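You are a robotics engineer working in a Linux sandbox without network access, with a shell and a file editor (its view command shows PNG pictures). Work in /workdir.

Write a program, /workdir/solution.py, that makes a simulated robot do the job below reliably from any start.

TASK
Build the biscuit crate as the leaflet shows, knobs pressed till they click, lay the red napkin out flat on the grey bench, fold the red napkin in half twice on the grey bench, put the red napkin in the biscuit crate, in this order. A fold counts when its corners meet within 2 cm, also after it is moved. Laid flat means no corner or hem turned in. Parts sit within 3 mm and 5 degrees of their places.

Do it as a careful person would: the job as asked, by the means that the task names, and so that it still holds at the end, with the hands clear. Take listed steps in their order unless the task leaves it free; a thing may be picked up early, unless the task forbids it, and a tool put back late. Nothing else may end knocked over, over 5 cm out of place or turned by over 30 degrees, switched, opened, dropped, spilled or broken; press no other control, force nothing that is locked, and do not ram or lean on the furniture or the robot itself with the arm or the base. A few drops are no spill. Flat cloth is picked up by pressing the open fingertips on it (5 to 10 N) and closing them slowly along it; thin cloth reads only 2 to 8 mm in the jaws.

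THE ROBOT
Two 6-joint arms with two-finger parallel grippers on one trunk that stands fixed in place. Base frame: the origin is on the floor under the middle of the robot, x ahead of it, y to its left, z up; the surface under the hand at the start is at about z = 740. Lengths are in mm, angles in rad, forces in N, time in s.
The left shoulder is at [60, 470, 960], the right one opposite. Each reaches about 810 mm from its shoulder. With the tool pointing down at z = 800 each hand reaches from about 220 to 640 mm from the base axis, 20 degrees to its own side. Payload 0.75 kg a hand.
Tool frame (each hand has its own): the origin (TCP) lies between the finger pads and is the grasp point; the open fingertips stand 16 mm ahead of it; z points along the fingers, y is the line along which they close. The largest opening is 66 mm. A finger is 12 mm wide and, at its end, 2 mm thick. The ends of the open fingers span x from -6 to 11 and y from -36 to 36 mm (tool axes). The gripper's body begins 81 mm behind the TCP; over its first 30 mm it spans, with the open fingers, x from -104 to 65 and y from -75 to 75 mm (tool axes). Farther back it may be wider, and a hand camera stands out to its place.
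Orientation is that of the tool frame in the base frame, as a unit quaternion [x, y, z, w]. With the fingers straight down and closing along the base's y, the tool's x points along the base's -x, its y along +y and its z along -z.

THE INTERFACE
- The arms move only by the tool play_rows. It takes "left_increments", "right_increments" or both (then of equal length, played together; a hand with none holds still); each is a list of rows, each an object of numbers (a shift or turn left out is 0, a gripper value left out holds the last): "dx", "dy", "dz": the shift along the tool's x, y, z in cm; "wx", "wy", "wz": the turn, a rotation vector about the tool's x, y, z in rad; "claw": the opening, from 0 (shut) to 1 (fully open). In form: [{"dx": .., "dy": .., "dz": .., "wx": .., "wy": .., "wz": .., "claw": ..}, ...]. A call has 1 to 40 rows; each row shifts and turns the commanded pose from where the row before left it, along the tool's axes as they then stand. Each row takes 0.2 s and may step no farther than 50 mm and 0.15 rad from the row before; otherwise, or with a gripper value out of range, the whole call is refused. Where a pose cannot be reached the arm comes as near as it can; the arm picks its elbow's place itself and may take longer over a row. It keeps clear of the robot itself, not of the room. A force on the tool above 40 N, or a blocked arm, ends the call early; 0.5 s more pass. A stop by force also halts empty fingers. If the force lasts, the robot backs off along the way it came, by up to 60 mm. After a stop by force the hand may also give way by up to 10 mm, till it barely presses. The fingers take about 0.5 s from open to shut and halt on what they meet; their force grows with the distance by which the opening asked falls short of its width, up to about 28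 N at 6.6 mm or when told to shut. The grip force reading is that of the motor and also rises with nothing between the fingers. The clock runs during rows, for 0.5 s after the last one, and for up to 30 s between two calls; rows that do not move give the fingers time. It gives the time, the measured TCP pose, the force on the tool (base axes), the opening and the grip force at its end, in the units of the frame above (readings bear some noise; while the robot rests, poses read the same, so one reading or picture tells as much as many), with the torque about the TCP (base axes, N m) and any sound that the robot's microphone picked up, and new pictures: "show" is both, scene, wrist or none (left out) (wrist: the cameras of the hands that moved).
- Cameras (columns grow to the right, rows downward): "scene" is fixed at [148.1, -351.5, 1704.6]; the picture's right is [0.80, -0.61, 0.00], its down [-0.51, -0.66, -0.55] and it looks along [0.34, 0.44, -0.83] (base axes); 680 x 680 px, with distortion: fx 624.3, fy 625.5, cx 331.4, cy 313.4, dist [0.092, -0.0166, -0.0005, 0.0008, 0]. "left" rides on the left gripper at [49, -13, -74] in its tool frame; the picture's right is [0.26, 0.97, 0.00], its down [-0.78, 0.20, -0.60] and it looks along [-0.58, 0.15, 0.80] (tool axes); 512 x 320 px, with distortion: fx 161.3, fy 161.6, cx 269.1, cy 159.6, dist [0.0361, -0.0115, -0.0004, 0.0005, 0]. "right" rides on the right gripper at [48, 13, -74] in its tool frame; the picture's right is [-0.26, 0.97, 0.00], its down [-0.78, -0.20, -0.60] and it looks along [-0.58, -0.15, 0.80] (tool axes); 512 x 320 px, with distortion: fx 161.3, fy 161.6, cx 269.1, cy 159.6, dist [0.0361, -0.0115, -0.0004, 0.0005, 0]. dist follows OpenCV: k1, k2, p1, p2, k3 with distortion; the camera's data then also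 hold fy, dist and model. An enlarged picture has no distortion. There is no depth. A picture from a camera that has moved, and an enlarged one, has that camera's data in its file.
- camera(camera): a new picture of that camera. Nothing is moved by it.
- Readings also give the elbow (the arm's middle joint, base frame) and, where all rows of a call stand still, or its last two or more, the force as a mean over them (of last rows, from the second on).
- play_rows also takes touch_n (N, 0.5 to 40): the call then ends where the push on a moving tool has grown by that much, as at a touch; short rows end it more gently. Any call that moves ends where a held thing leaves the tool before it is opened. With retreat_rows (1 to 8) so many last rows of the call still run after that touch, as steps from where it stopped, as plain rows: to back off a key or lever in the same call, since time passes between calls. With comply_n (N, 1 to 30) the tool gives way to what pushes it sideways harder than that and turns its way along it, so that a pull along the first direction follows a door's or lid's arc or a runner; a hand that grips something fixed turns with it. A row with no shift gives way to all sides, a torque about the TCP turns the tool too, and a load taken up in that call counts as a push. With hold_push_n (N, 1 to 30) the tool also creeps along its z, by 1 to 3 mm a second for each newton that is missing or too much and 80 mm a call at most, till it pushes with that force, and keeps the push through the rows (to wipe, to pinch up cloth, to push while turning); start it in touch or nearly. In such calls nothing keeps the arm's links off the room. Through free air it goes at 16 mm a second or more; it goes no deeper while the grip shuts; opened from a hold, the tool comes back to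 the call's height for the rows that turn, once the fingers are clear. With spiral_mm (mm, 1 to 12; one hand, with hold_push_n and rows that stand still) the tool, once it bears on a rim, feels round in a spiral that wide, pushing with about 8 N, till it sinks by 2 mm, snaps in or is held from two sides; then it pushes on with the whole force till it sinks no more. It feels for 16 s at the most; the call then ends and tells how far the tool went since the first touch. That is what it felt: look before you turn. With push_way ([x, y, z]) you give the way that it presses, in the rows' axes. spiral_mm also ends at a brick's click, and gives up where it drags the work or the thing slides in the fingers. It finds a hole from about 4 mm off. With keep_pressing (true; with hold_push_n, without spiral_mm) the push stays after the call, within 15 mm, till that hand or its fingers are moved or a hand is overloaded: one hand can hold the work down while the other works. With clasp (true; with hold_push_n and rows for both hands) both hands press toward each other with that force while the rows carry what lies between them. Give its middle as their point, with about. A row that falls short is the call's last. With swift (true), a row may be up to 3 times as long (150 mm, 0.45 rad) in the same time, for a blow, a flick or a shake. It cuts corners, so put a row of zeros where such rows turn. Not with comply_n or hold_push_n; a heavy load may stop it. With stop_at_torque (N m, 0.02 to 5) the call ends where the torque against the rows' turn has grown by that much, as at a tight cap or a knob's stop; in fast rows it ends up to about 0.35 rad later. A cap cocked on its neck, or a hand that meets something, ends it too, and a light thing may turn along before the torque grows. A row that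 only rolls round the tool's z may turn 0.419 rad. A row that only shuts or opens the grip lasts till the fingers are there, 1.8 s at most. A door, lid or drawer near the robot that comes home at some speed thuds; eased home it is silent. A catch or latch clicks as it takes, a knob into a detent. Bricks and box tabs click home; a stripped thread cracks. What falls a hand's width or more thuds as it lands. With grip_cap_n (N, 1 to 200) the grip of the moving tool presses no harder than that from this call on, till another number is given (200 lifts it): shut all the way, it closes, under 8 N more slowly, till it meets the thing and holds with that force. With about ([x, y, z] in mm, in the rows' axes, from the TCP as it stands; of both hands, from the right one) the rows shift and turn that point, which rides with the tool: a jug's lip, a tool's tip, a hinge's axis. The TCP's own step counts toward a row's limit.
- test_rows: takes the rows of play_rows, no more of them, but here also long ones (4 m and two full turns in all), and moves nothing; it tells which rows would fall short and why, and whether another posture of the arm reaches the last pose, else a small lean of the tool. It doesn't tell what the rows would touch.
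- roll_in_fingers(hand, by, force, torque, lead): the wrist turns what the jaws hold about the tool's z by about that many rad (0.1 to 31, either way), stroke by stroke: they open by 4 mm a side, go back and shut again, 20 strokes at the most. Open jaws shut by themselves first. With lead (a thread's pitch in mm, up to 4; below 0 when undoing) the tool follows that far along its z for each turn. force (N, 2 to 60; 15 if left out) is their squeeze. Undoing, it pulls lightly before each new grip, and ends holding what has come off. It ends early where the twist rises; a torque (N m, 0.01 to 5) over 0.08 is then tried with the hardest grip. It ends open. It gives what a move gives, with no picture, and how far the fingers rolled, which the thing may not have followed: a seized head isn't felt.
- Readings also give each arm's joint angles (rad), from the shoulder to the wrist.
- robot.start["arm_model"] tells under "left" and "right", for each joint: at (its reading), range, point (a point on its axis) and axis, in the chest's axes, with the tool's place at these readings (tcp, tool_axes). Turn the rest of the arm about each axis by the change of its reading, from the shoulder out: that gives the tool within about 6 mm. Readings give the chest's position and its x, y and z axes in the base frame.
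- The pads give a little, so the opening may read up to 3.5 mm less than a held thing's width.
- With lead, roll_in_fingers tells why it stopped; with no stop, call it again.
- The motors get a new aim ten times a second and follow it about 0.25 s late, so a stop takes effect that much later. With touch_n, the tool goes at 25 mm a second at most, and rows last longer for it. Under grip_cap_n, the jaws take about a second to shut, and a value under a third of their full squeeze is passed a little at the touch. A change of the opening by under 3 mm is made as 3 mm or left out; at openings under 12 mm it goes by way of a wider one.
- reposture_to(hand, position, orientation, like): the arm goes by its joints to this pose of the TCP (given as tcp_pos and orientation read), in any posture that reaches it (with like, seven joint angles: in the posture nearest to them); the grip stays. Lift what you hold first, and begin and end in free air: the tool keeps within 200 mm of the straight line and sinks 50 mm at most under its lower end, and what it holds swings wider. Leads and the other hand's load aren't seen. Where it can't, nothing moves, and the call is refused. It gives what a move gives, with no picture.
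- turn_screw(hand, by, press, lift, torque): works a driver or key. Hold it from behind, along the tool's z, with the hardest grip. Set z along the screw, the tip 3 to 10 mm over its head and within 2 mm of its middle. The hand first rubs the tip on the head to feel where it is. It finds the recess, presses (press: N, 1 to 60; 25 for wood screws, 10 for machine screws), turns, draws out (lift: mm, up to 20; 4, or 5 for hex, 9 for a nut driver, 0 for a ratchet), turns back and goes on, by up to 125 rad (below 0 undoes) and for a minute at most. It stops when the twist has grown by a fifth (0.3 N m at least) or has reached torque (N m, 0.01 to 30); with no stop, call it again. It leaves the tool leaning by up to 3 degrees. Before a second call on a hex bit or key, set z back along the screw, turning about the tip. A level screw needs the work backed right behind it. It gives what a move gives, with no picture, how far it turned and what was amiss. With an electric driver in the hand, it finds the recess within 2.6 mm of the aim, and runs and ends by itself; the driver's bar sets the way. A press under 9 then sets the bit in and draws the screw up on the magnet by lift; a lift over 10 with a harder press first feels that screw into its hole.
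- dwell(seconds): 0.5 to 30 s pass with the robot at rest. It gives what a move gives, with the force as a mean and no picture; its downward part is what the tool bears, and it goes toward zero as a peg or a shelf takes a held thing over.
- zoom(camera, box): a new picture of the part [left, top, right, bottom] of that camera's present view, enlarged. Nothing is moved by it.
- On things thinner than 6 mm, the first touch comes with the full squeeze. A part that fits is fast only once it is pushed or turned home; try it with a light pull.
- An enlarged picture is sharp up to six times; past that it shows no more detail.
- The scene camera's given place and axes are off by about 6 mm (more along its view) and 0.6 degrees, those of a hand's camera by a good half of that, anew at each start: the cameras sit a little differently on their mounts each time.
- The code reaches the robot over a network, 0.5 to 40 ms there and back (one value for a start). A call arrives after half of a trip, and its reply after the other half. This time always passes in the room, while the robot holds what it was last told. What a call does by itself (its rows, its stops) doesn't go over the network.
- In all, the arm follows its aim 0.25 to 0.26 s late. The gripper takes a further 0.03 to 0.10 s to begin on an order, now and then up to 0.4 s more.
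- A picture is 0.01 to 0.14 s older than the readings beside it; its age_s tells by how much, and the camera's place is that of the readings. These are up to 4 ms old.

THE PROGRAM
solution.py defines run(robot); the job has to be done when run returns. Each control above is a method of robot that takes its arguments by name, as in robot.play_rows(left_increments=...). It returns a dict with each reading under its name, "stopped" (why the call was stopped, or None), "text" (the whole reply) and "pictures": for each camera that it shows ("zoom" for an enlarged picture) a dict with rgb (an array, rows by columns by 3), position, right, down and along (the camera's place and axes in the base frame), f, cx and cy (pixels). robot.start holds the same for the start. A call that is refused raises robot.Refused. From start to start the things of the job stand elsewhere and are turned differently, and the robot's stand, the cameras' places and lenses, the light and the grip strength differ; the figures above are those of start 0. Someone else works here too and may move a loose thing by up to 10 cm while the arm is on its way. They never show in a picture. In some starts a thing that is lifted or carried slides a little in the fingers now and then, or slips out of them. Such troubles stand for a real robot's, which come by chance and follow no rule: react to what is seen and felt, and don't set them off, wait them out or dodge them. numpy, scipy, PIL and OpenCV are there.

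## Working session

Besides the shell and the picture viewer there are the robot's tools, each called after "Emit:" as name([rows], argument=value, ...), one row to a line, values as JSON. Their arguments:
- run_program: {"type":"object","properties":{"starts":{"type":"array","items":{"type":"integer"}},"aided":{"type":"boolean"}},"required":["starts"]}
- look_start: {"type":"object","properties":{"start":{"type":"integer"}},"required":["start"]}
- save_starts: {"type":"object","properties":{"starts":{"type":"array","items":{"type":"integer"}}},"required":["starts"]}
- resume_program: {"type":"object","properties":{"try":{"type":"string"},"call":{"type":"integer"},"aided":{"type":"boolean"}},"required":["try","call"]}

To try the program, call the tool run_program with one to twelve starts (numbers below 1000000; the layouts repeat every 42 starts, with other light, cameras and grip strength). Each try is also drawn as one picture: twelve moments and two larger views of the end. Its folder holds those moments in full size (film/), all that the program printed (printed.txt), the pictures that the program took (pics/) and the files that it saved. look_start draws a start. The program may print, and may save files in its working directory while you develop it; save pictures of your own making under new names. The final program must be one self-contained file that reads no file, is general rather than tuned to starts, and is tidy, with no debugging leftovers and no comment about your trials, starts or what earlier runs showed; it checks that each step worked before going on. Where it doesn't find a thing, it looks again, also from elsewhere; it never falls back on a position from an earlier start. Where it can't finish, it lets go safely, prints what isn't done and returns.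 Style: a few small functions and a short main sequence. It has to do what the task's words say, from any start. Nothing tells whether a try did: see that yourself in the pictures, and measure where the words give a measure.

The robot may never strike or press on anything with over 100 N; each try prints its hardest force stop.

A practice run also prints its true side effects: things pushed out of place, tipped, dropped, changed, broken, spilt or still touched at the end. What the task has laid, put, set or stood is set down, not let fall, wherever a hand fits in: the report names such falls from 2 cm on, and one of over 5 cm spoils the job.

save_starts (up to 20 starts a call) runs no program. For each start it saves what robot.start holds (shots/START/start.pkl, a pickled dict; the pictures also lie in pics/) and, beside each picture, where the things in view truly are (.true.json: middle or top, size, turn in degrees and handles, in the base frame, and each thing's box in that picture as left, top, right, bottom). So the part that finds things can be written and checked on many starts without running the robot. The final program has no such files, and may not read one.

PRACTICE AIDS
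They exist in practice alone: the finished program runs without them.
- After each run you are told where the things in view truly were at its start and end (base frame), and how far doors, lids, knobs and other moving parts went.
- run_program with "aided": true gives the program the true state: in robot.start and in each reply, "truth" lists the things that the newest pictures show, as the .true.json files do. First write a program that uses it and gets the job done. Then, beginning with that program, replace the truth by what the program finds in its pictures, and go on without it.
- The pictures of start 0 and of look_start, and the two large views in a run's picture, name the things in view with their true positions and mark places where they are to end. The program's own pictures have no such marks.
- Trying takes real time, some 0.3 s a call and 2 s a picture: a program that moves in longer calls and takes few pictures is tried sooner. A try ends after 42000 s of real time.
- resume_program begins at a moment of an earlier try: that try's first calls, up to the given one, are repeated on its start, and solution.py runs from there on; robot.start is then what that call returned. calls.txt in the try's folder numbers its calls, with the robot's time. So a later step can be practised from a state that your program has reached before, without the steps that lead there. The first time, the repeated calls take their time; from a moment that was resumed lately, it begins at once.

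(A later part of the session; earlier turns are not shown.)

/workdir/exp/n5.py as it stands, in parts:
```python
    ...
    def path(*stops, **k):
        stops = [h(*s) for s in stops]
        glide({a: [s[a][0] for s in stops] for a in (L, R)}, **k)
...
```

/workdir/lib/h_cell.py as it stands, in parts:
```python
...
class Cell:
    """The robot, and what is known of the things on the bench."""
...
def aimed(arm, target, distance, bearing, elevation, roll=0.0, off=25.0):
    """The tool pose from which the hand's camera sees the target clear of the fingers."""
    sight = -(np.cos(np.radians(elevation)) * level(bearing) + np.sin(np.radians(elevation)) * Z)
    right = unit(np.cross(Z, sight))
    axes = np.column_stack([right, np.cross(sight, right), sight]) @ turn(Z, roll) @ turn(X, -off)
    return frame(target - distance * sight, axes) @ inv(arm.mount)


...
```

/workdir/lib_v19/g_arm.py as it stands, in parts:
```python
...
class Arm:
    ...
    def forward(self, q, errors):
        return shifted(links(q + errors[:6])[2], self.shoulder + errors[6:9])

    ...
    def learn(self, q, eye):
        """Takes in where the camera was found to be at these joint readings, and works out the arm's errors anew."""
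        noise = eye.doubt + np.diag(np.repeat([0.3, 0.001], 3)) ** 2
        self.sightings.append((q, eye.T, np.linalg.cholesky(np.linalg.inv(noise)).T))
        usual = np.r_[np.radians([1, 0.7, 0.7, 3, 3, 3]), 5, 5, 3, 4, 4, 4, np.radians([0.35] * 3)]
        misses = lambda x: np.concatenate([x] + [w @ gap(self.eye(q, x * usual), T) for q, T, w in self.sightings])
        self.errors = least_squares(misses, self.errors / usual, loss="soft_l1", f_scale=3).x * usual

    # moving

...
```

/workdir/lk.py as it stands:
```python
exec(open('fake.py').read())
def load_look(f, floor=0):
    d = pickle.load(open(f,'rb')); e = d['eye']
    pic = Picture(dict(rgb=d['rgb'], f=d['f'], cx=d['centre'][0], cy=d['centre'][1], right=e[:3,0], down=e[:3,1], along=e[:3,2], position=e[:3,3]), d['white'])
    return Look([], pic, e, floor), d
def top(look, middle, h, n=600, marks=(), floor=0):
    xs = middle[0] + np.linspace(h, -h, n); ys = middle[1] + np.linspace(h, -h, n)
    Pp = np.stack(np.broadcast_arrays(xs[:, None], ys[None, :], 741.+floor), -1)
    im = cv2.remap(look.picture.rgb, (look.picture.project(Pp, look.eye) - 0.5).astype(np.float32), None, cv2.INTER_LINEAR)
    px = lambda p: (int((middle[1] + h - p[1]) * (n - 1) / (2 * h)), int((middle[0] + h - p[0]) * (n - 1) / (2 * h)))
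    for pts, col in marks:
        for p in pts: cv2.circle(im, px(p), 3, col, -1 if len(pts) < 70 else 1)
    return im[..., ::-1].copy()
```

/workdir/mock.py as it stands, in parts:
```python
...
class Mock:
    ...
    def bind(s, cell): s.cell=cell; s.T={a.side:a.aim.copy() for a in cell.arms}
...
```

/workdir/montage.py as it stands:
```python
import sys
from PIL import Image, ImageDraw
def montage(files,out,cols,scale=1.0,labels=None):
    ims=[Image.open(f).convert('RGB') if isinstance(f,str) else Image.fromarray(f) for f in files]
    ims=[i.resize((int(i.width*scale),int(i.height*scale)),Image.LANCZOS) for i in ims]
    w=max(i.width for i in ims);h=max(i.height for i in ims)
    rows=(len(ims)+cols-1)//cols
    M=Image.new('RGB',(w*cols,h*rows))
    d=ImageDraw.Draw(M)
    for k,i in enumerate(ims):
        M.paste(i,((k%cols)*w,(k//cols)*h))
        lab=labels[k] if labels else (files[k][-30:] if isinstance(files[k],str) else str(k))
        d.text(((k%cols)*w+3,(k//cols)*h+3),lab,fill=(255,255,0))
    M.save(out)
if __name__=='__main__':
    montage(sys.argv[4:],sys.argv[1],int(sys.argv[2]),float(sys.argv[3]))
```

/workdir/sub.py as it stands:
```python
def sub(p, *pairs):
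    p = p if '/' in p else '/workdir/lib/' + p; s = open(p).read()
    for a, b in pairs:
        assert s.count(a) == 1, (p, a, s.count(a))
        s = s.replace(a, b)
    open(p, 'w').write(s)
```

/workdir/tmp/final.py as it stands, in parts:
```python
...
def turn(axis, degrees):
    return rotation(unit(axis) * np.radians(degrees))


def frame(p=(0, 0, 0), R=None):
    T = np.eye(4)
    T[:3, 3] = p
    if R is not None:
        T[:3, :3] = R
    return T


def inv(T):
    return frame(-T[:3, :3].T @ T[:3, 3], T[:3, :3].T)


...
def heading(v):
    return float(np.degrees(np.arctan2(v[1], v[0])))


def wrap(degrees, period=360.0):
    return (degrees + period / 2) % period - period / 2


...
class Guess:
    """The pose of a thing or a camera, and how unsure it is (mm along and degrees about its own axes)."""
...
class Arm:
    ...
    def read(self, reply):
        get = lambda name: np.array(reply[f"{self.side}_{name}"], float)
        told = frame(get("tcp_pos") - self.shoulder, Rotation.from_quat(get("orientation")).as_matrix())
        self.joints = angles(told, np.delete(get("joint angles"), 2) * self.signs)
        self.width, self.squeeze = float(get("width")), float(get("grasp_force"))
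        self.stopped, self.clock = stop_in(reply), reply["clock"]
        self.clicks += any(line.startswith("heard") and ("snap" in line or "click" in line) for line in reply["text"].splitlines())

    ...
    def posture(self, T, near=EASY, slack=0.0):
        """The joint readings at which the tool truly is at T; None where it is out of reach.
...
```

View /workdir/tmp/m.jpg

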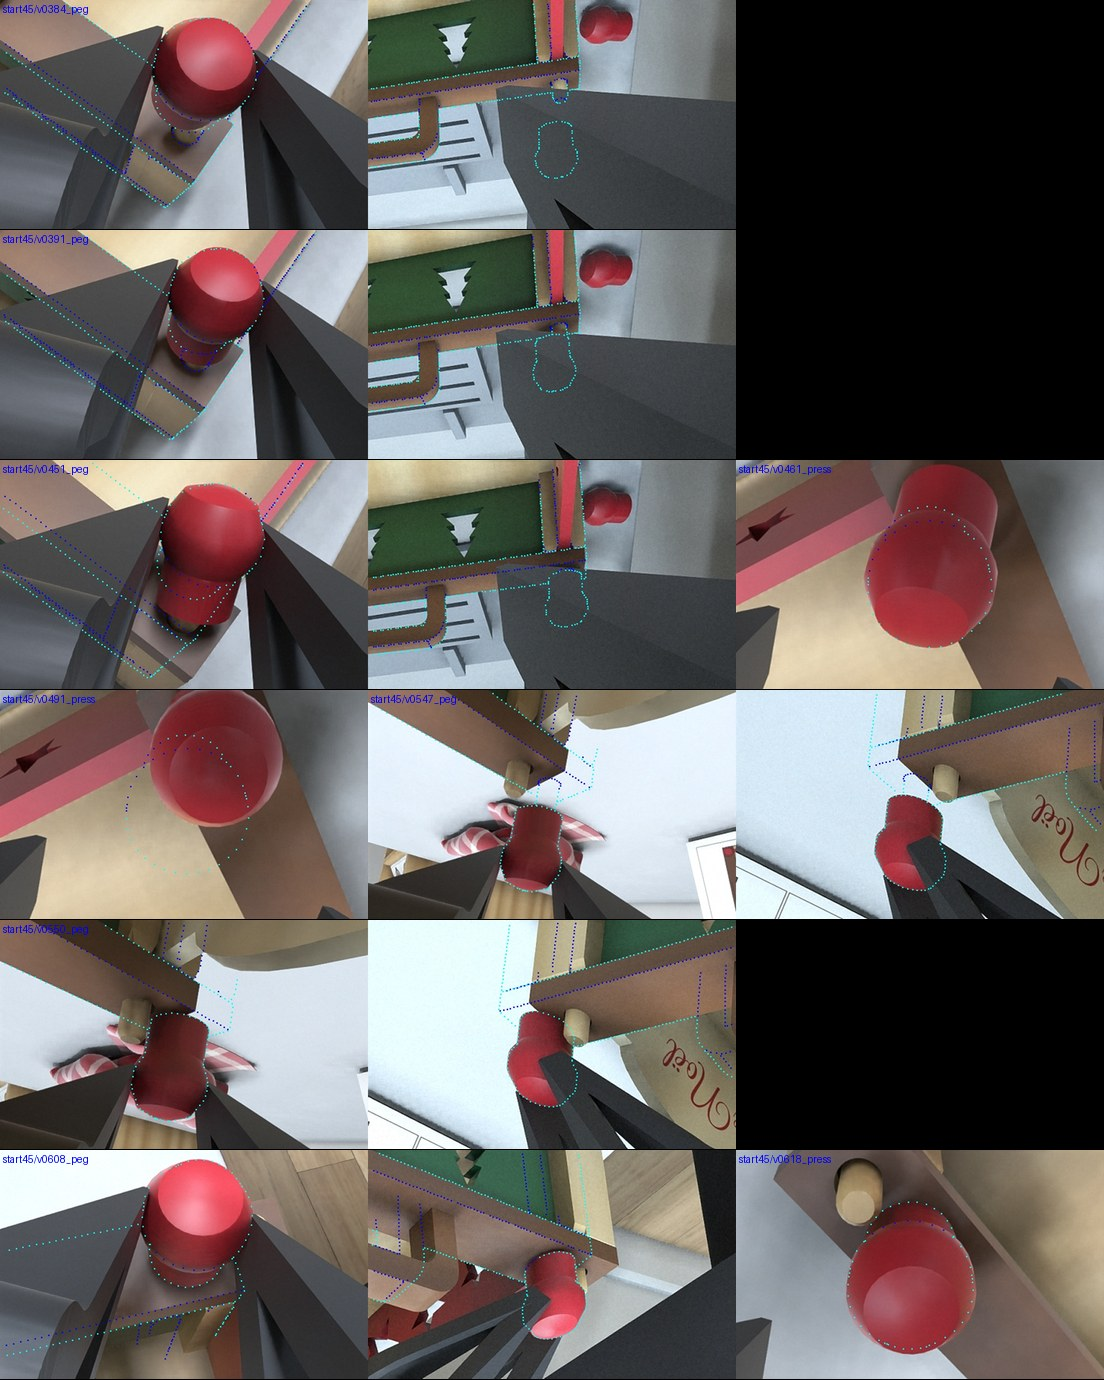

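```bash
cd /workdir && for d in runs/158_*; do echo $d; awk '/ seat /{s=$0; sub(/.*seat /,"",s); sub(/ tool.*/,"",s); n=0} /  peg /{ if(n<2) printf "%s %s | ", (n==0?s:""), $4; n++ } END{print ""}' $d/log.txt; awk '/ crate [0-9] /{printf "%s:%s ", $4,$5} END{print ""}' $d/log.txt; done; awk '/CHECKPOINT walls/,/CHECKPOINT built/' runs/158_start50/log.txt | grep -v "lean \|  peg \| at l\| shut l" | cut -c1-200 | tail -50
```

```text
runs/158_start45
[290.5 190.9 806.6] 0.36 |  0.38 | [516.9 -42.3 806.6] 0.83 |  0.79 | [288.  -29.1 806.6] 0.68 |  0.81 | [531.3 188.3 806.6] 0.64 |  0.65 | 
0:0.82 0:0.84 0:0.25 1:0.67 0:0.22 1:0.67 0:0.84 0:0.73 0:0.37 0:0.41 0:0.48 0:0.44 0:0.44 0:0.42 0:0.55 0:0.44 0:0.47 
runs/158_start47
[519.9 195.2 806.6] 0.44 |  0.72 | [289.9 194.  806.6] 0.49 |  0.47 | [521.4 -35.1 806.6] 0.82 |  0.83 | [290.3 193.7 806.6] 0.76 |  0.78 | [291.4 -36.3 806.6] 0.90 |  0.86 | 
0:0.85 0:0.84 0:0.83 0:0.74 0:0.79 0:0.69 0:0.66 0:0.66 0:0.65 0:0.71 0:0.67 0:0.68 0:0.67 0:0.70 0:0.64 
runs/158_start50
[289.5 193.  806.6] 0.24 |  0.31 | [519.7 190.7 806.6] 0.70 |  0.67 | 
0:0.77 0:0.79 0:0.73 0:0.30 0:0.74 0:0.77 0:0.68 0:0.69 
runs/158_start53

0:0.11 1:0.54 0:0.10 1:0.54 0:0.07 1:0.54 0:0.12 1:0.57 0:0.09 1:0.62 0:0.85 0:0.09 1:0.54 0:0.11 1:0.54 0:0.08 1:0.54 0:0.10 1:0.55 0:0.11 1:0.55 0:0.09 1:0.55 0:0.13 1:0.55 0:0.09 1:0.55 0:0.10 1:0.53 0:0.11 1:0.54 0:0.09 1:0.54 0:0.09 1:0.55 0:0.10 1:0.55 0:0.11 1:0.54 0:0.07 1:0.55 0:0.08 1:0.56 0:0.09 1:0.54 0:0.12 1:0.31 0:0.08 1:0.54 0:0.09 1:0.52 0:0.85 0:0.84 0:0.15 1:0.29 2:0.14 3:0.24 0:0.77 0:0.77 0:0.58 0:0.16 1:0.84 0:0.77 
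runs/158_start56
[289.4 191.1 806.6] 0.40 |  0.40 | [519.5 185.6 806.6] 0.54 |  0.55 | [284.3 -38.6 806.6] 0.72 |  0.73 | [515.  -44.7 806.6] 0.81 |  0.80 | 
0:0.81 0:0.80 0:0.77 0:0.77 0:0.81 0:0.75 0:0.67 0:0.65 0:0.61 0:0.74 0:0.72 0:0.85 0:0.81 0:0.88 0:0.86 0:0.68 0:0.84 0:0.85 0:0.85 0:0.83 0:0.70 0:0.84 
runs/158_start61
[287.9 193.3 806.6] 0.47 |  0.43 | [285.1 -36.2 806.6] 0.78 |  0.79 | [516.1 -40.3 806.6] 0.84 |  0.84 | [517.9 190.9 806.6] 0.50 |  0.59 | 
0:0.87 0:0.86 0:0.78 0:0.86 0:0.84 0:0.72 0:0.66 0:0.74 0:0.68 0:0.73 0:0.70 0:0.61 0:0.64 0:0.74 
runs/158_start64
[286.7 -37.6 806.6] 0.77 |  0.75 | [519.9 187.5 806.6] 0.89 |  0.85 | [291.  190.9 806.6] 0.42 |  0.46 | [517.9 -42.1 806.6] 0.42 |  0.37 | 
0:0.77 0:0.83 0:0.27 1:0.58 0:0.30 0:0.89 0:0.76 0:0.74 0:0.77 0:0.66 0:0.72 0:0.66 0:0.65 0:0.60 0:0.72 
runs/158_start68
[289.7 193.  806.6] 0.41 |  0.41 | [286.  -37.1 806.6] 0.87 |  0.85 | [518.6 189.3 806.6] 0.72 |  0.71 | [516.  -40.2 806.6] 0.75 |  0.78 | 
0:0.80 0:0.81 0:0.77 0:0.76 0:0.82 0:0.64 0:0.62 0:0.59 0:0.53 0:0.66 0:0.72 0:0.72 0:0.64 0:0.60 0:0.72 0:0.64 0:0.72 0:0.79 0:0.79 0:0.81 0:0.74 0:0.72 0:0.80 
runs/158_start71
[288.1 192.2 806.6] 0.46 |  0.51 | [518.  189.7 806.6] 0.71 |  0.70 | [285.6 -38.1 806.6] 0.74 |  0.71 | [516.3 -40.6 806.6] 0.85 |  0.81 | 
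0:0.84 0:0.86 0:0.81 0:0.81 0:0.81 0:0.82 0:0.71 0:0.72 0:0.74 0:0.62 0:0.61 0:0.48 0:0.50 0:0.51 0:0.56 0:0.50 0:0.73 0:0.76 0:0.77 0:0.79 0:0.76 0:0.53 0:0.51 
runs/158_start74
[288.7 190.9 806.6] 0.64 |  0.62 | [518.8 197.8 806.6] 0.72 |  0.75 | [295.9 -38.7 806.6] 0.72 |  0.74 | [524.9 -32.4 806.6] 0.80 |  0.79 | 
0:0.76 0:0.81 0:0.34 0:0.29 1:0.60 0:0.81 0:0.71 0:0.68 0:0.71 0:0.75 0:0.79 0:0.65 0:0.65 0:0.54 0:0.56 0:0.72 0:0.71 
runs/158_start78
[519.4 165.9 806.6] 0.68 |  0.70 | [266.7 -37.8 806.6] 0.67 |  0.65 | [291.4 191.8 806.6] 0.44 |  0.50 | [494.5 -63.4 806.6] 0.58 |  0.58 | 
0:0.85 0:0.85 0:0.79 0:0.85 0:0.72 0:0.78 0:0.72 0:0.75 0:0.69 0:0.52 0:0.59 0:0.61 0:0.57 0:0.69 0:0.62 0:0.62 0:0.78 0:0.80 0:0.79 0:0.73 0:0.51 0:0.56 
runs/158_start83
[277.8 184.2 806.6] 0.45 |  0.42 | [502.6 -50.5 806.6] 0.82 |  0.81 | [273.  -45.7 806.6] 0.65 |  0.65 | [272.8 -44.  806.6] 0.85 |  0.85 | [509.2 179.2 806.6] 0.75 |  0.76 | 
0:0.77 0:0.72 0:0.77 0:0.74 0:0.76 0:0.88 0:0.74 0:0.58 0:0.66 0:0.77 0:0.75 0:0.63 0:0.67 0:0.65 0:0.60 0:0.75 0:0.76 0:0.74 0:0.64 0:0.74 0:0.79 
 359 #369 CHECKPOINT walls
 360 #370 == knob 4
 363 #374 spots [307.5 340.2 307.  394.7 316.6 287.2 301.  584.4]
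 370 #380 knob [307.5 340.2 754. ] [0.81, 0.3, 0.25, 0.31] [306.3 343.  761.2] tilt 0.86 12.05
 370 #381 crate 0 0.77 [-0.2 -0.2  0. ]
 370 #381 rise 0.99
 370 #381 plan 0.21
 381 #386 pick 0.64 [-0.   0.2  0.5] [ 0.  -0.9  0. ] tool [-0.1  0.  -1. ] [-0.9  0.5  0.1]
 387 #389    TRUTH red corner knob [309. 309. 780.]
 388 #390 seat [289.5 193.  806.6] tool [-0.1  0.1 -1. ] [-0.5  0.8  0.1]
 403 #405 press plan 0.01 left [ 0.  0. -1.] [0.9 0.5 0. ]
 407 #410   press look 0.87 [-0.5 -0.1  0. ]
 413 #414    SOUND heard: snap
 416 #416 == knob 3
 419 #420 spots [305.8 395.4 316.3 286.9 301.  584.4]
 426 #426 knob [305.8 395.4 754. ] [0.8, 0.33, 0.27, 0.28] [304.6 396.8 761.2] tilt 1.04 26.63
 426 #427 crate 0 0.68 [ 0.1 -0.1 -0. ]
 426 #427 rise 1.03
 426 #427 plan 0.93
 437 #432 pick 0.83 [-0.1 -0.1  0. ] [-0.4 -0.6  0. ] tool [ 0.   0.1 -1. ] [-0.5 -0.8 -0.1]
 442 #435    TRUTH red corner knob [308. 364. 781.]
 444 #436 seat [519.7 190.7 806.6] tool [ 0.1 -0.1 -1. ] [-0.8  0.6 -0.1]
 459 #451 press plan 0.48 left [ 0.1 -0.  -1. ] [0.5 0.9 0. ]
 463 #456   press look 0.73 [-0.7 -0.3  0. ]
 470 #460    SOUND heard: snap
 473 #462 == knob 2
 476 #466 spots [316.4 286.9 301.1 584.7]
 483 #472 knob [316.4 286.9 754. ] [0.69, 0.27, 0.34, 0.56] [317.7 285.4 750.6] tilt 99.08 155.36
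 483 #473 crate 0 0.69 [ 0.  -0.3  0. ]
 483 #473 rise 1.24
 483 #473 plan 9.36
 483 #473 plan rest 82 3.79
 492 #477 pick 0.75 [-0.1 -0.  -0.3] [-0.9 -0.5  3.8] tool [-0.  0. -1.] [-0.9  0.4  0.1]
 498 #480    TRUTH red corner knob [322. 252. 770.]
 503 #483    TRUTH red corner knob [392. 361. 796.]
 505 #484    TRUTH red corner knob [391. 361. 772.]
 510 #486 == knob 2
 512 #490 spots [301.2 584.9 393.8 391.1]
```

```bash
cd /workdir && cat load.py mock.py t31.py | head -120; grep -a "knob" runs/158_start50/*.txt | head -8 | cut -c1-300
```

```text
import glob
for _f in sorted(glob.glob('/workdir/lib/[a-z]_*.py')):
    exec(compile(open(_f).read(), _f, 'exec'))
import pickle, json, time
from PIL import Image
from montage import montage
np.set_printoptions(precision=2, suppress=True, linewidth=200, legacy="1.25")
def pic_of(d,white=(1,1,1)):
    E=d['eye']
    return Picture(dict(rgb=d['rgb'],f=d['f'],cx=d['centre'][0],cy=d['centre'][1],right=E[:3,0],down=E[:3,1],along=E[:3,2],position=E[:3,3]),d.get('white',white))
def overlay(pic,eye,things,up=1,others=()):
    im=cv2.resize(pic.rgb,None,fx=up,fy=up,interpolation=cv2.INTER_CUBIC).copy()
    for t in things:
        pts,px,n,free=visible_edges(t,list(things)+list(others),pic,eye,False)
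        for p,f in zip(px,free):
            x,y=(p*up).astype(int); im[y:y+1+(up>1),x:x+1+(up>1)]=(0,255,255) if f else (0,0,255)
    return im
def rectify(pic,eye,T,origin,u,v,ur,vr,k=12,grid=2):
    us=np.arange(ur[0],ur[1],1/k); vs=np.arange(vr[1],vr[0],-1/k)
    P=np.array(origin,float)+us[None,:,None]*np.array(u)+vs[:,None,None]*np.array(v)
    px=(pic.project(apply(T,P),eye)-0.5).astype(np.float32)
    im=cv2.remap(pic.rgb,px,None,cv2.INTER_CUBIC).copy()
    for a in range(int(np.ceil(ur[0])),int(ur[1])+1):
        if a%grid: continue
        x=int((a-ur[0])*k)
        for b in range(int(np.ceil(vr[0])),int(vr[1])+1):
            if b%grid: continue
            y=int((vr[1]-b)*k); cv2.circle(im,(x,y),1 if (a%10==0 or b%10==0) else 0,(0,0,255),-1)
        if a%(5*grid)==0 or grid<=2 and a%4==0: cv2.putText(im,str(a),(x-8,im.shape[0]-4),0,0.35,(0,0,0),1)
    for b in range(int(np.ceil(vr[0])),int(vr[1])+1):
        if b%(5*grid)==0 or grid<=2 and b%4==0: cv2.putText(im,str(b),(1,int((vr[1]-b)*k)+3),0,0.35,(0,0,0),1)
    return im
def log(*a): print(*['%.2f' % x if isinstance(x, float) else x for x in a])
class NoCell: things=[]
def look_of(d): return Look(NoCell, pic_of(d), d['eye'])
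exec(open('lk.py').read())
P={}; ORACLE=[None]; CLOCK=[0,0]
for _n in ('draw','draw_look','rep','nap','gaps','peek','snap','checkpoint'): globals()[_n]=lambda *a,**k:None
deg=lambda g: np.r_[g[:3], np.degrees(g[3:])]
class Mock:
    class Refused(Exception): pass
    def __init__(s, n=3):
        s.start=pickle.load(open(f'shots/{n}/start.pkl','rb')); s.t=0.0; s.w={'left':66.,'right':66.}
    def bind(s, cell): s.cell=cell; s.T={a.side:a.aim.copy() for a in cell.arms}
    def reply(s):
        r=dict(stopped=None,text='',clock=s.t)
        for a in s.cell.arms:
            T=s.T[a.side]; q=angles(shifted(T,-a.shoulder),a.q)+lags(a.q).mean(0); T=a.told(q)
            r.update({a.side+'_tcp_pos':T[:3,3],a.side+'_orientation':Rotation.from_matrix(T[:3,:3]).as_quat(),a.side+'_joint angles':np.insert(q*a.signs,2,0),a.side+'_width':s.w[a.side],a.side+'_grasp_force':1.5,a.side+'_wrist_force':[0,0,0]})
        return r
    def play_rows(s,**k):
        for side in s.T:
            for row in k.get(side+'_increments',[]):
                s.T[side]=s.T[side]@frame(10*np.array([row['dx'],row['dy'],row['dz']]),rotation([row['wx'],row['wy'],row['wz']]))
                assert 0<=row.get('claw',0)<=1
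                s.w[side]=row.get('claw',s.w[side]/66)*66 or 5
        if between_hands(*s.T.values())<3: print("HANDS CLOSE", between_hands(*s.T.values()))
        s.t+=0.5+0.2*max(len(v) for a,v in k.items() if 'incr' in a); return s.reply()
    def reposture_to(s,hand,position,orientation,like): s.T[hand]=frame(position,Rotation.from_quat(orientation).as_matrix()); s.t+=2; return s.reply()
    def dwell(s,seconds): s.t+=seconds; return s.reply()
def fresh(n=3):
    r=Mock(n); c=Cell(r); r.bind(c); c.base=Guess(CRATE_ASIDE,BASE); c.things=[c.base]
    for sh,x,y in ((CREAM,1,0),(RED,-1,0),(GREEN,0,1),(GREEN,0,-1),(RAIL,0,1),(RAIL,0,-1)):
        t=Guess(np.eye(4),sh); c.things.append(t); c.built[t]=frame([x*PITCH,y*PITCH,POST_TOP if sh is RAIL else FLOOR],turn(Z,90*x))
    for x in (-PITCH,PITCH):
        for y in (-PITCH,PITCH): t=Guess(np.eye(4),KNOB); c.things.append(t); c.built[t]=frame([x,y,POST_TOP+8])
    c.place_crate(CRATE_ASIDE); c.room_over=relief(c.things); park(*c.arms); return c
exec(open('mock.py').read())
import glob, traceback
def tryit(name, f):
    c=fresh()
    t=c.robot.t
    try: r=f(c); print('OK', name, round(c.robot.t-t), r if not isinstance(r,np.ndarray) else '')
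    except Exception as e: print('FAIL', name, repr(e)); traceback.print_exc(limit=-3) if not isinstance(e,Failed) else None
D=np.array([[-1,-1,0],[1,-1,0],[1,1,0],[-1,1,0]])
def sq(dx=0,dy=0,a=0,sx=SIDE,sy=SIDE): return MIDDLE+[dx,dy,0]+(D*[sx/2,sy/2,0])@turn(Z,a).T
class FL:
    dye=np.zeros(MAP.shape[:2]); free=dye; area=1e6
    def __init__(s,hem): s.hem=hem
    def edge(s,p,i): return p
    def box(s): return s.hem
log=lambda *a: print('    ',*a) if 'raised' in str(a[0]) and VERB else None
VERB=0
look_with=lambda cell,arm,middle,half,floor=0: FL(sq(378-450,-402,0,166,166))
runs/158_start50/log.txt: 360 #370 == knob 4
runs/158_start50/log.txt: 370 #380 knob [307.5 340.2 754. ] [0.81, 0.3, 0.25, 0.31] [306.3 343.  761.2] tilt 0.86 12.05
runs/158_start50/log.txt: 387 #389    TRUTH red corner knob [309. 309. 780.]
runs/158_start50/log.txt: 416 #416 == knob 3
runs/158_start50/log.txt: 426 #426 knob [305.8 395.4 754. ] [0.8, 0.33, 0.27, 0.28] [304.6 396.8 761.2] tilt 1.04 26.63
runs/158_start50/log.txt: 442 #435    TRUTH red corner knob [308. 364. 781.]
runs/158_start50/log.txt: 473 #462 == knob 2
runs/158_start50/log.txt: 483 #472 knob [316.4 286.9 754. ] [0.69, 0.27, 0.34, 0.56] [317.7 285.4 750.6] tilt 99.08 155.36
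```

```bash
cd /workdir && cat > tmp/k50.py <<'EOF'
import sys; sys.path.insert(0,'/workdir')
exec(open('mock.py').read())
def rest(path):
    state=pickle.load(open(path,'rb')); r=Mock(); r.start=state['start']; cell=Cell(r); cell.scene_eye=state['scene_eye']
    for a,d in zip(cell.arms,state['arms']): a.__dict__.update(d)
    r.bind(cell)
    for T,n,place in state['things']:
        t=Guess(T,globals()[n]); cell.things.append(t)
        if place is not None: cell.built[t]=place
        if n=='BASE': cell.base=t
        if n=='RACK': cell.rack=t
    return cell
EOF
cat > tmp/k50b.py <<'EOF'
exec(open('tmp/k50.py').read())
cell=rest('runs/158_start50/walls369.pkl'); arm=cell.left
print(arm.wall, cell.rack.T[:3,3], arm.shoulder,[ (t['name'],t.get('centre')) for t in cell.robot.start['truth']])
place=np.array([301.2,584.9,754])
for wall in (arm.wall,2000):
  arm.wall=wall
  for dist in (230,200,170):
    print(wall,dist,[(turned,el) for turned in (0,55,-55,85,-85,110,-110,145,180) for el in (50,62,75,85) if arm.posture(aimed(arm,place,dist,heading(arm.shoulder-place)+turned,el,-0.4*turned)) is not None])
import glob
for s in sorted(glob.glob('shots/*/pics/*scene.true.json'),key=lambda s:int(s.split('/')[1]))[:42]:
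    allt=[]
    for f in glob.glob(s.rsplit('/',1)[0]+'/*.true.json'):
        j=json.load(open(f)); allt+= j if isinstance(j,list) else j.get('things',j.get('truth',[]))
    ks=sorted({tuple(t['centre'][:2]) for t in allt if 'knob' in t['name']},key=lambda p:-p[1])
    print(s.split('/')[1],ks[:1],end=' ')
EOF
python3 tmp/k50b.py
```

```text
618.9493361133109 [468.41 378.74 748.01] [ 60.  469.9 960. ] [('crate base', [453.0, 37.0, 779.0]), ('green fir side', [475.0, 405.0, 773.0]), ('red star side', [475.0, 370.0, 773.0]), ('cream arched side', [475.0, 335.0, 784.0]), ('green fir side', [475.0, 300.0, 773.0]), ('handle rail', [475.0, 486.0, 781.0]), ('handle rail', [475.0, 443.0, 781.0]), ('red corner knob', [321.0, 252.0, 751.0]), ('red corner knob', [309.0, 559.0, 751.0]), ('red corner knob', [310.0, 363.0, 762.0]), ('red corner knob', [310.0, 310.0, 762.0]), ('red napkin', [412.0, -228.0, 756.0]), ('grey bench', None), ('biscuit crate', None), ('crate parts board', [450.0, 390.0, 750.0])]
618.9493361133109 230 [(55, 50), (85, 50), (85, 62), (145, 50), (145, 62), (145, 75), (180, 85)]
618.9493361133109 200 [(55, 50), (85, 50), (145, 50), (145, 62), (180, 85)]
618.9493361133109 170 [(145, 50), (145, 62), (180, 85)]
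2000 230 [(0, 50), (0, 62), (0, 75), (0, 85), (55, 50), (55, 62), (55, 75), (55, 85), (-55, 50), (-55, 62), (-55, 75), (-55, 85), (85, 50), (85, 62), (85, 75), (85, 85), (-85, 62), (-85, 75), (-85, 85), (110, 85), (-110, 50), (-110, 62), (-110, 85), (145, 50), (145, 62), (145, 75), (145, 85), (180, 50), (180, 62), (180, 75), (180, 85)]
2000 200 [(0, 50), (0, 62), (0, 75), (0, 85), (55, 50), (55, 62), (55, 75), (55, 85), (-55, 50), (-55, 62), (-55, 75), (-55, 85), (85, 50), (85, 62), (85, 75), (85, 85), (-85, 62), (-85, 75), (-85, 85), (110, 85), (-110, 50), (-110, 62), (-110, 85), (145, 50), (145, 62), (145, 75), (145, 85), (180, 50), (180, 62), (180, 75), (180, 85)]
2000 170 [(0, 50), (0, 62), (0, 75), (0, 85), (55, 50), (55, 62), (55, 75), (55, 85), (-55, 50), (-55, 62), (-55, 75), (-55, 85), (85, 62), (85, 75), (85, 85), (-85, 75), (-85, 85), (110, 85), (-110, 50), (-110, 62), (-110, 85), (145, 50), (145, 62), (145, 75), (145, 85), (180, 50), (180, 62), (180, 75), (180, 85)]
0 [(301.0, 440.0)] 1 [(303.0, 522.0)] 2 [(286.0, 512.0)] 3 [(303.0, 489.0)] 4 [(302.0, 524.0)] 5 [(309.0, 509.0)] 6 [(280.0, 520.0)] 7 [(343.0, 455.0)] 8 [(309.0, 559.0)] 9 [(268.0, 470.0)] 10 [(289.0, 521.0)] 11 [(316.0, 535.0)] 12 [(275.0, 500.0)] 13 [(296.0, 506.0)] 14 [(328.0, 534.0)] 15 [(291.0, 499.0)] 16 [(291.0, 516.0)] 17 [(270.0, 420.0)] 18 [(297.0, 482.0)] 19 [(299.0, 479.0)] 20 [(309.0, 520.0)] 21 [(345.0, 508.0)] 22 [(341.0, 517.0)] 23 [(332.0, 494.0)] 24 [(295.0, 471.0)] 25 [(330.0, 488.0)] 26 [(278.0, 513.0)] 27 [(269.0, 515.0)] 28 [(303.0, 518.0)] 29 [(310.0, 470.0)] 30 [(307.0, 478.0)] 31 [(318.0, 493.0)] 32 [(293.0, 552.0)] 33 [(289.0, 529.0)] 34 [(283.0, 494.0)] 35 [(282.0, 516.0)] 36 [(267.0, 405.0)] 37 [(321.0, 556.0)] 38 [(271.0, 471.0)] 39 [(308.0, 548.0)] 40 [(277.0, 485.0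)] 41 [(293.0, 559.0)] 
```

```bash
cd /workdir && cat > tmp/b.py <<'EOF'
import json,glob,pickle
import numpy as np
for n in range(42):
    allt=[]
    for f in glob.glob(f'shots/{n}/pics/*.true.json'):
        j=json.load(open(f)); allt+= j if isinstance(j,list) else j.get('things',j.get('truth',[]))
    b=[t for t in allt if t['name']=='grey bench'][0]
    ks=max(t['centre'][1] for t in allt if 'knob' in t['name']); r=max(t['centre'][1] for t in allt if 'rail' in t['name'])
    print(n,ks,r,{k:v for k,v in b.items() if k not in('name','box')})
EOF
python3 tmp/b.py | cut -c1-200; grep -l "wall" t*.py tmp/*.py exp/*.py
```

```text
0 440.0 518.0 {'top': [645.0, 30.0, 740.0], 'size': [1204.0, 780.0], 'yaw': 90.0}
1 522.0 500.0 {'top': [645.0, 30.0, 740.0], 'size': [1204.0, 780.0], 'yaw': 90.0}
2 512.0 486.0 {'top': [645.0, 30.0, 740.0], 'size': [1204.0, 780.0], 'yaw': 90.0}
3 489.0 486.0 {'top': [645.0, 30.0, 740.0], 'size': [1204.0, 780.0], 'yaw': 90.0}
4 524.0 486.0 {'top': [645.0, 30.0, 740.0], 'size': [1204.0, 780.0], 'yaw': 90.0}
5 509.0 485.0 {'top': [645.0, 30.0, 740.0], 'size': [1204.0, 780.0], 'yaw': 90.0}
6 520.0 486.0 {'top': [645.0, 30.0, 740.0], 'size': [1204.0, 780.0], 'yaw': 90.0}
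7 455.0 483.0 {'top': [645.0, 30.0, 740.0], 'size': [1204.0, 780.0], 'yaw': 90.0}
8 559.0 486.0 {'top': [645.0, 30.0, 740.0], 'size': [1204.0, 780.0], 'yaw': 90.0}
9 470.0 488.0 {'top': [645.0, 30.0, 740.0], 'size': [1204.0, 780.0], 'yaw': 90.0}
10 521.0 479.0 {'top': [645.0, 30.0, 740.0], 'size': [1204.0, 780.0], 'yaw': 90.0}
11 535.0 534.0 {'top': [645.0, 80.0, 740.0], 'size': [1204.0, 780.0], 'yaw': 90.0}
12 500.0 488.0 {'top': [645.0, 30.0, 740.0], 'size': [1204.0, 780.0], 'yaw': 90.0}
13 506.0 518.0 {'top': [645.0, 30.0, 740.0], 'size': [1204.0, 780.0], 'yaw': 90.0}
14 534.0 496.0 {'top': [645.0, 30.0, 740.0], 'size': [1204.0, 780.0], 'yaw': 90.0}
15 499.0 484.0 {'top': [645.0, 30.0, 740.0], 'size': [1204.0, 780.0], 'yaw': 90.0}
16 516.0 486.0 {'top': [645.0, 30.0, 740.0], 'size': [1204.0, 780.0], 'yaw': 90.0}
17 420.0 486.0 {'top': [645.0, 30.0, 740.0], 'size': [1204.0, 780.0], 'yaw': 90.0}
18 482.0 491.0 {'top': [645.0, 30.0, 740.0], 'size': [1204.0, 780.0], 'yaw': 90.0}
19 479.0 486.0 {'top': [645.0, 30.0, 740.0], 'size': [1204.0, 780.0], 'yaw': 90.0}
20 520.0 483.0 {'top': [645.0, 30.0, 740.0], 'size': [1204.0, 780.0], 'yaw': 90.0}
21 508.0 498.0 {'top': [645.0, 30.0, 740.0], 'size': [1204.0, 780.0], 'yaw': 90.0}
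22 517.0 508.0 {'top': [645.0, 30.0, 740.0], 'size': [1204.0, 780.0], 'yaw': 90.0}
23 494.0 507.0 {'top': [645.0, 30.0, 740.0], 'size': [1204.0, 780.0], 'yaw': 90.0}
24 471.0 503.0 {'top': [645.0, 30.0, 740.0], 'size': [1204.0, 780.0], 'yaw': 90.0}
25 488.0 485.0 {'top': [645.0, 30.0, 740.0], 'size': [1204.0, 780.0], 'yaw': 90.0}
26 513.0 486.0 {'top': [645.0, 30.0, 740.0], 'size': [1204.0, 780.0], 'yaw': 90.0}
27 515.0 494.0 {'top': [645.0, 30.0, 740.0], 'size': [1204.0, 780.0], 'yaw': 90.0}
28 518.0 486.0 {'top': [645.0, 30.0, 740.0], 'size': [1204.0, 780.0], 'yaw': 90.0}
29 470.0 486.0 {'top': [645.0, 30.0, 740.0], 'size': [1204.0, 780.0], 'yaw': 90.0}
30 478.0 480.0 {'top': [645.0, 30.0, 740.0], 'size': [1204.0, 780.0], 'yaw': 90.0}
31 493.0 501.0 {'top': [645.0, 30.0, 740.0], 'size': [1204.0, 780.0], 'yaw': 90.0}
32 552.0 566.0 {'top': [645.0, 80.0, 740.0], 'size': [1204.0, 780.0], 'yaw': 90.0}
33 529.0 479.0 {'top': [645.0, 30.0, 740.0], 'size': [1204.0, 780.0], 'yaw': 90.0}
34 494.0 476.0 {'top': [645.0, 30.0, 740.0], 'size': [1204.0, 780.0], 'yaw': 90.0}
35 516.0 494.0 {'top': [645.0, 30.0, 740.0], 'size': [1204.0, 780.0], 'yaw': 90.0}
36 405.0 486.0 {'top': [645.0, 30.0, 740.0], 'size': [1204.0, 780.0], 'yaw': 90.0}
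37 556.0 486.0 {'top': [645.0, 30.0, 740.0], 'size': [1204.0, 780.0], 'yaw': 90.0}
38 471.0 513.0 {'top': [645.0, 30.0, 740.0], 'size': [1204.0, 780.0], 'yaw': 90.0}
39 548.0 487.0 {'top': [645.0, 30.0, 740.0], 'size': [1204.0, 780.0], 'yaw': 90.0}
40 485.0 498.0 {'top': [645.0, 30.0, 740.0], 'size': [1204.0, 780.0], 'yaw': 90.0}
41 559.0 559.0 {'top': [645.0, 80.0, 740.0], 'size': [1204.0, 780.0], 'yaw': 90.0}
t26.py
tmp/ed.py
tmp/final.py
tmp/k50b.py
exp/e10.py
exp/e9.py
```

```bash
cd /workdir && cat > tmp/e.py <<'EOF'
import sys; sys.path.insert(0,'/workdir')
from sub import sub
sub('lib/g_arm.py',
('''        """Takes in where the camera was found to be at these joint readings, and works out the arm's errors anew."""
''','''        """Takes in where the camera was found to be at these joint readings."""
'''),
("""np.linalg.cholesky(np.linalg.inv(noise)).T))
""","""np.linalg.cholesky(np.linalg.inv(noise)).T))
        self.work_out_errors()

    def work_out_errors(self):
"""),
("""loss="soft_l1", f_scale=3).x * usual
""","""loss="soft_l1", f_scale=3).x * usual
        self.goal = self.forward(self.q, self.errors)
"""))
open('lib/h_cell.py','a').write('''

def anchor(cell):
    """Shifts and turns all that has been measured, so that the shoulders come out where they truly are."""
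    known = [arm for arm in cell.arms if len(arm.sightings) > 3]
    for _ in range(3 * bool(known)):
        true, found = (np.array([arm.shoulder + k * arm.errors[6:9] for arm in known]) * [1, 1, 0] for k in (0, 1))
        T = frame(true.mean(0), turn(Z, heading(true[0] - true[-1]) - heading(found[0] - found[-1]))) @ frame(-found.mean(0))
        cell.scene_eye = T @ cell.scene_eye
        for thing in cell.things:
            thing.T = T @ thing.T
        for arm in cell.arms:
            arm.sightings = [(q, T @ eye, weights) for q, eye, weights in arm.sightings]
            arm.work_out_errors()
''')
EOF
python3 tmp/e.py; cat > tmp/k50c.py <<'EOF'
exec(open('tmp/k50.py').read())
import glob
for d in sorted(glob.glob('runs/158_*')):
    f=(glob.glob(d+'/walls*.pkl')+glob.glob(d+'/built*.pkl'))[0]
    cell=rest(f); tr=[t for t in cell.robot.start['truth'] if 'cream' in t['name']][0]
    e=lambda: np.r_[(cell.rack.T[:2,3]-tr['centre'][:2]-[0,17.5]), wrap(heading(cell.rack.T[:,0])-tr['yaw'],90)]
    a=e(); t=time.time(); anchor(cell); print(d,a,e(),[arm.errors[6:9].round(1) for arm in cell.arms],round(time.time()-t,1))
EOF
python3 tmp/k50c.py
```

```text
runs/158_start45 [-7.   -7.46  0.15] [ 8.86 -4.44 -0.56] [array([-0. , -2.1,  1.1]), array([-0. ,  2.1, -1.4])] 0.4
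runs/158_start47 [ -2.89 -12.4   -0.29] [-3.04 -2.84  0.25] [array([-0. ,  1. , -2.5]), array([-0. , -1.1, -2.6])] 0.5
runs/158_start50 [-6.59 26.24  1.02] [ -3.9  -10.87   0.05] [array([0. , 2.2, 0.4]), array([ 0. , -2.2, -1.8])] 0.6
runs/158_start53 [-4.31 -9.82 -0.56] [-2.16 -1.16 -0.56] [array([-0. , -0. , -1.3]), array([0., 0., 0.])] 0.2
runs/158_start56 [-9.98  5.31  0.55] [ 0.89 -6.14  0.03] [array([ 0. , -1.1, -1.1]), array([-0. ,  1.1, -2.2])] 0.4
runs/158_start61 [ 4.14 11.99  0.01] [-3.98  1.4   0.66] [array([ 0. , -0.5, -1.8]), array([ 0. ,  0.5, -2.4])] 0.5
runs/158_start64 [16.13 24.76 -0.64] [-6.11  3.63  0.3 ] [array([ 0. ,  2.6, -2.6]), array([ 0. , -2.6, -0. ])] 0.6
runs/158_start68 [-21.02  -8.09   0.31] [ 3.46 -1.31 -0.12] [array([-0. ,  1.1, -2. ]), array([-0. , -1.1, -0.7])] 0.5
runs/158_start71 [12.25 -0.1  -0.12] [-1.93  0.82  0.33] [array([ 0. , -0.3, -1.4]), array([ 0. ,  0.3, -0.9])] 0.5
runs/158_start74 [-9.68 -8.38  0.71] [-3.12 -4.83  0.39] [array([-0. ,  1.5, -0.9]), array([ 0. , -1.5,  0.6])] 0.4
runs/158_start78 [-6.13 -3.92  0.06] [0.9  5.57 0.67] [array([-0. ,  0.9, -1.2]), array([-0. , -0.9, -0.3])] 0.4
runs/158_start83 [-17.77 -25.85   0.39] [-2.35 -3.82  0.02] [array([-0. , -0.1, -1. ]), array([-0. ,  0.1, -3.1])] 0.7
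```

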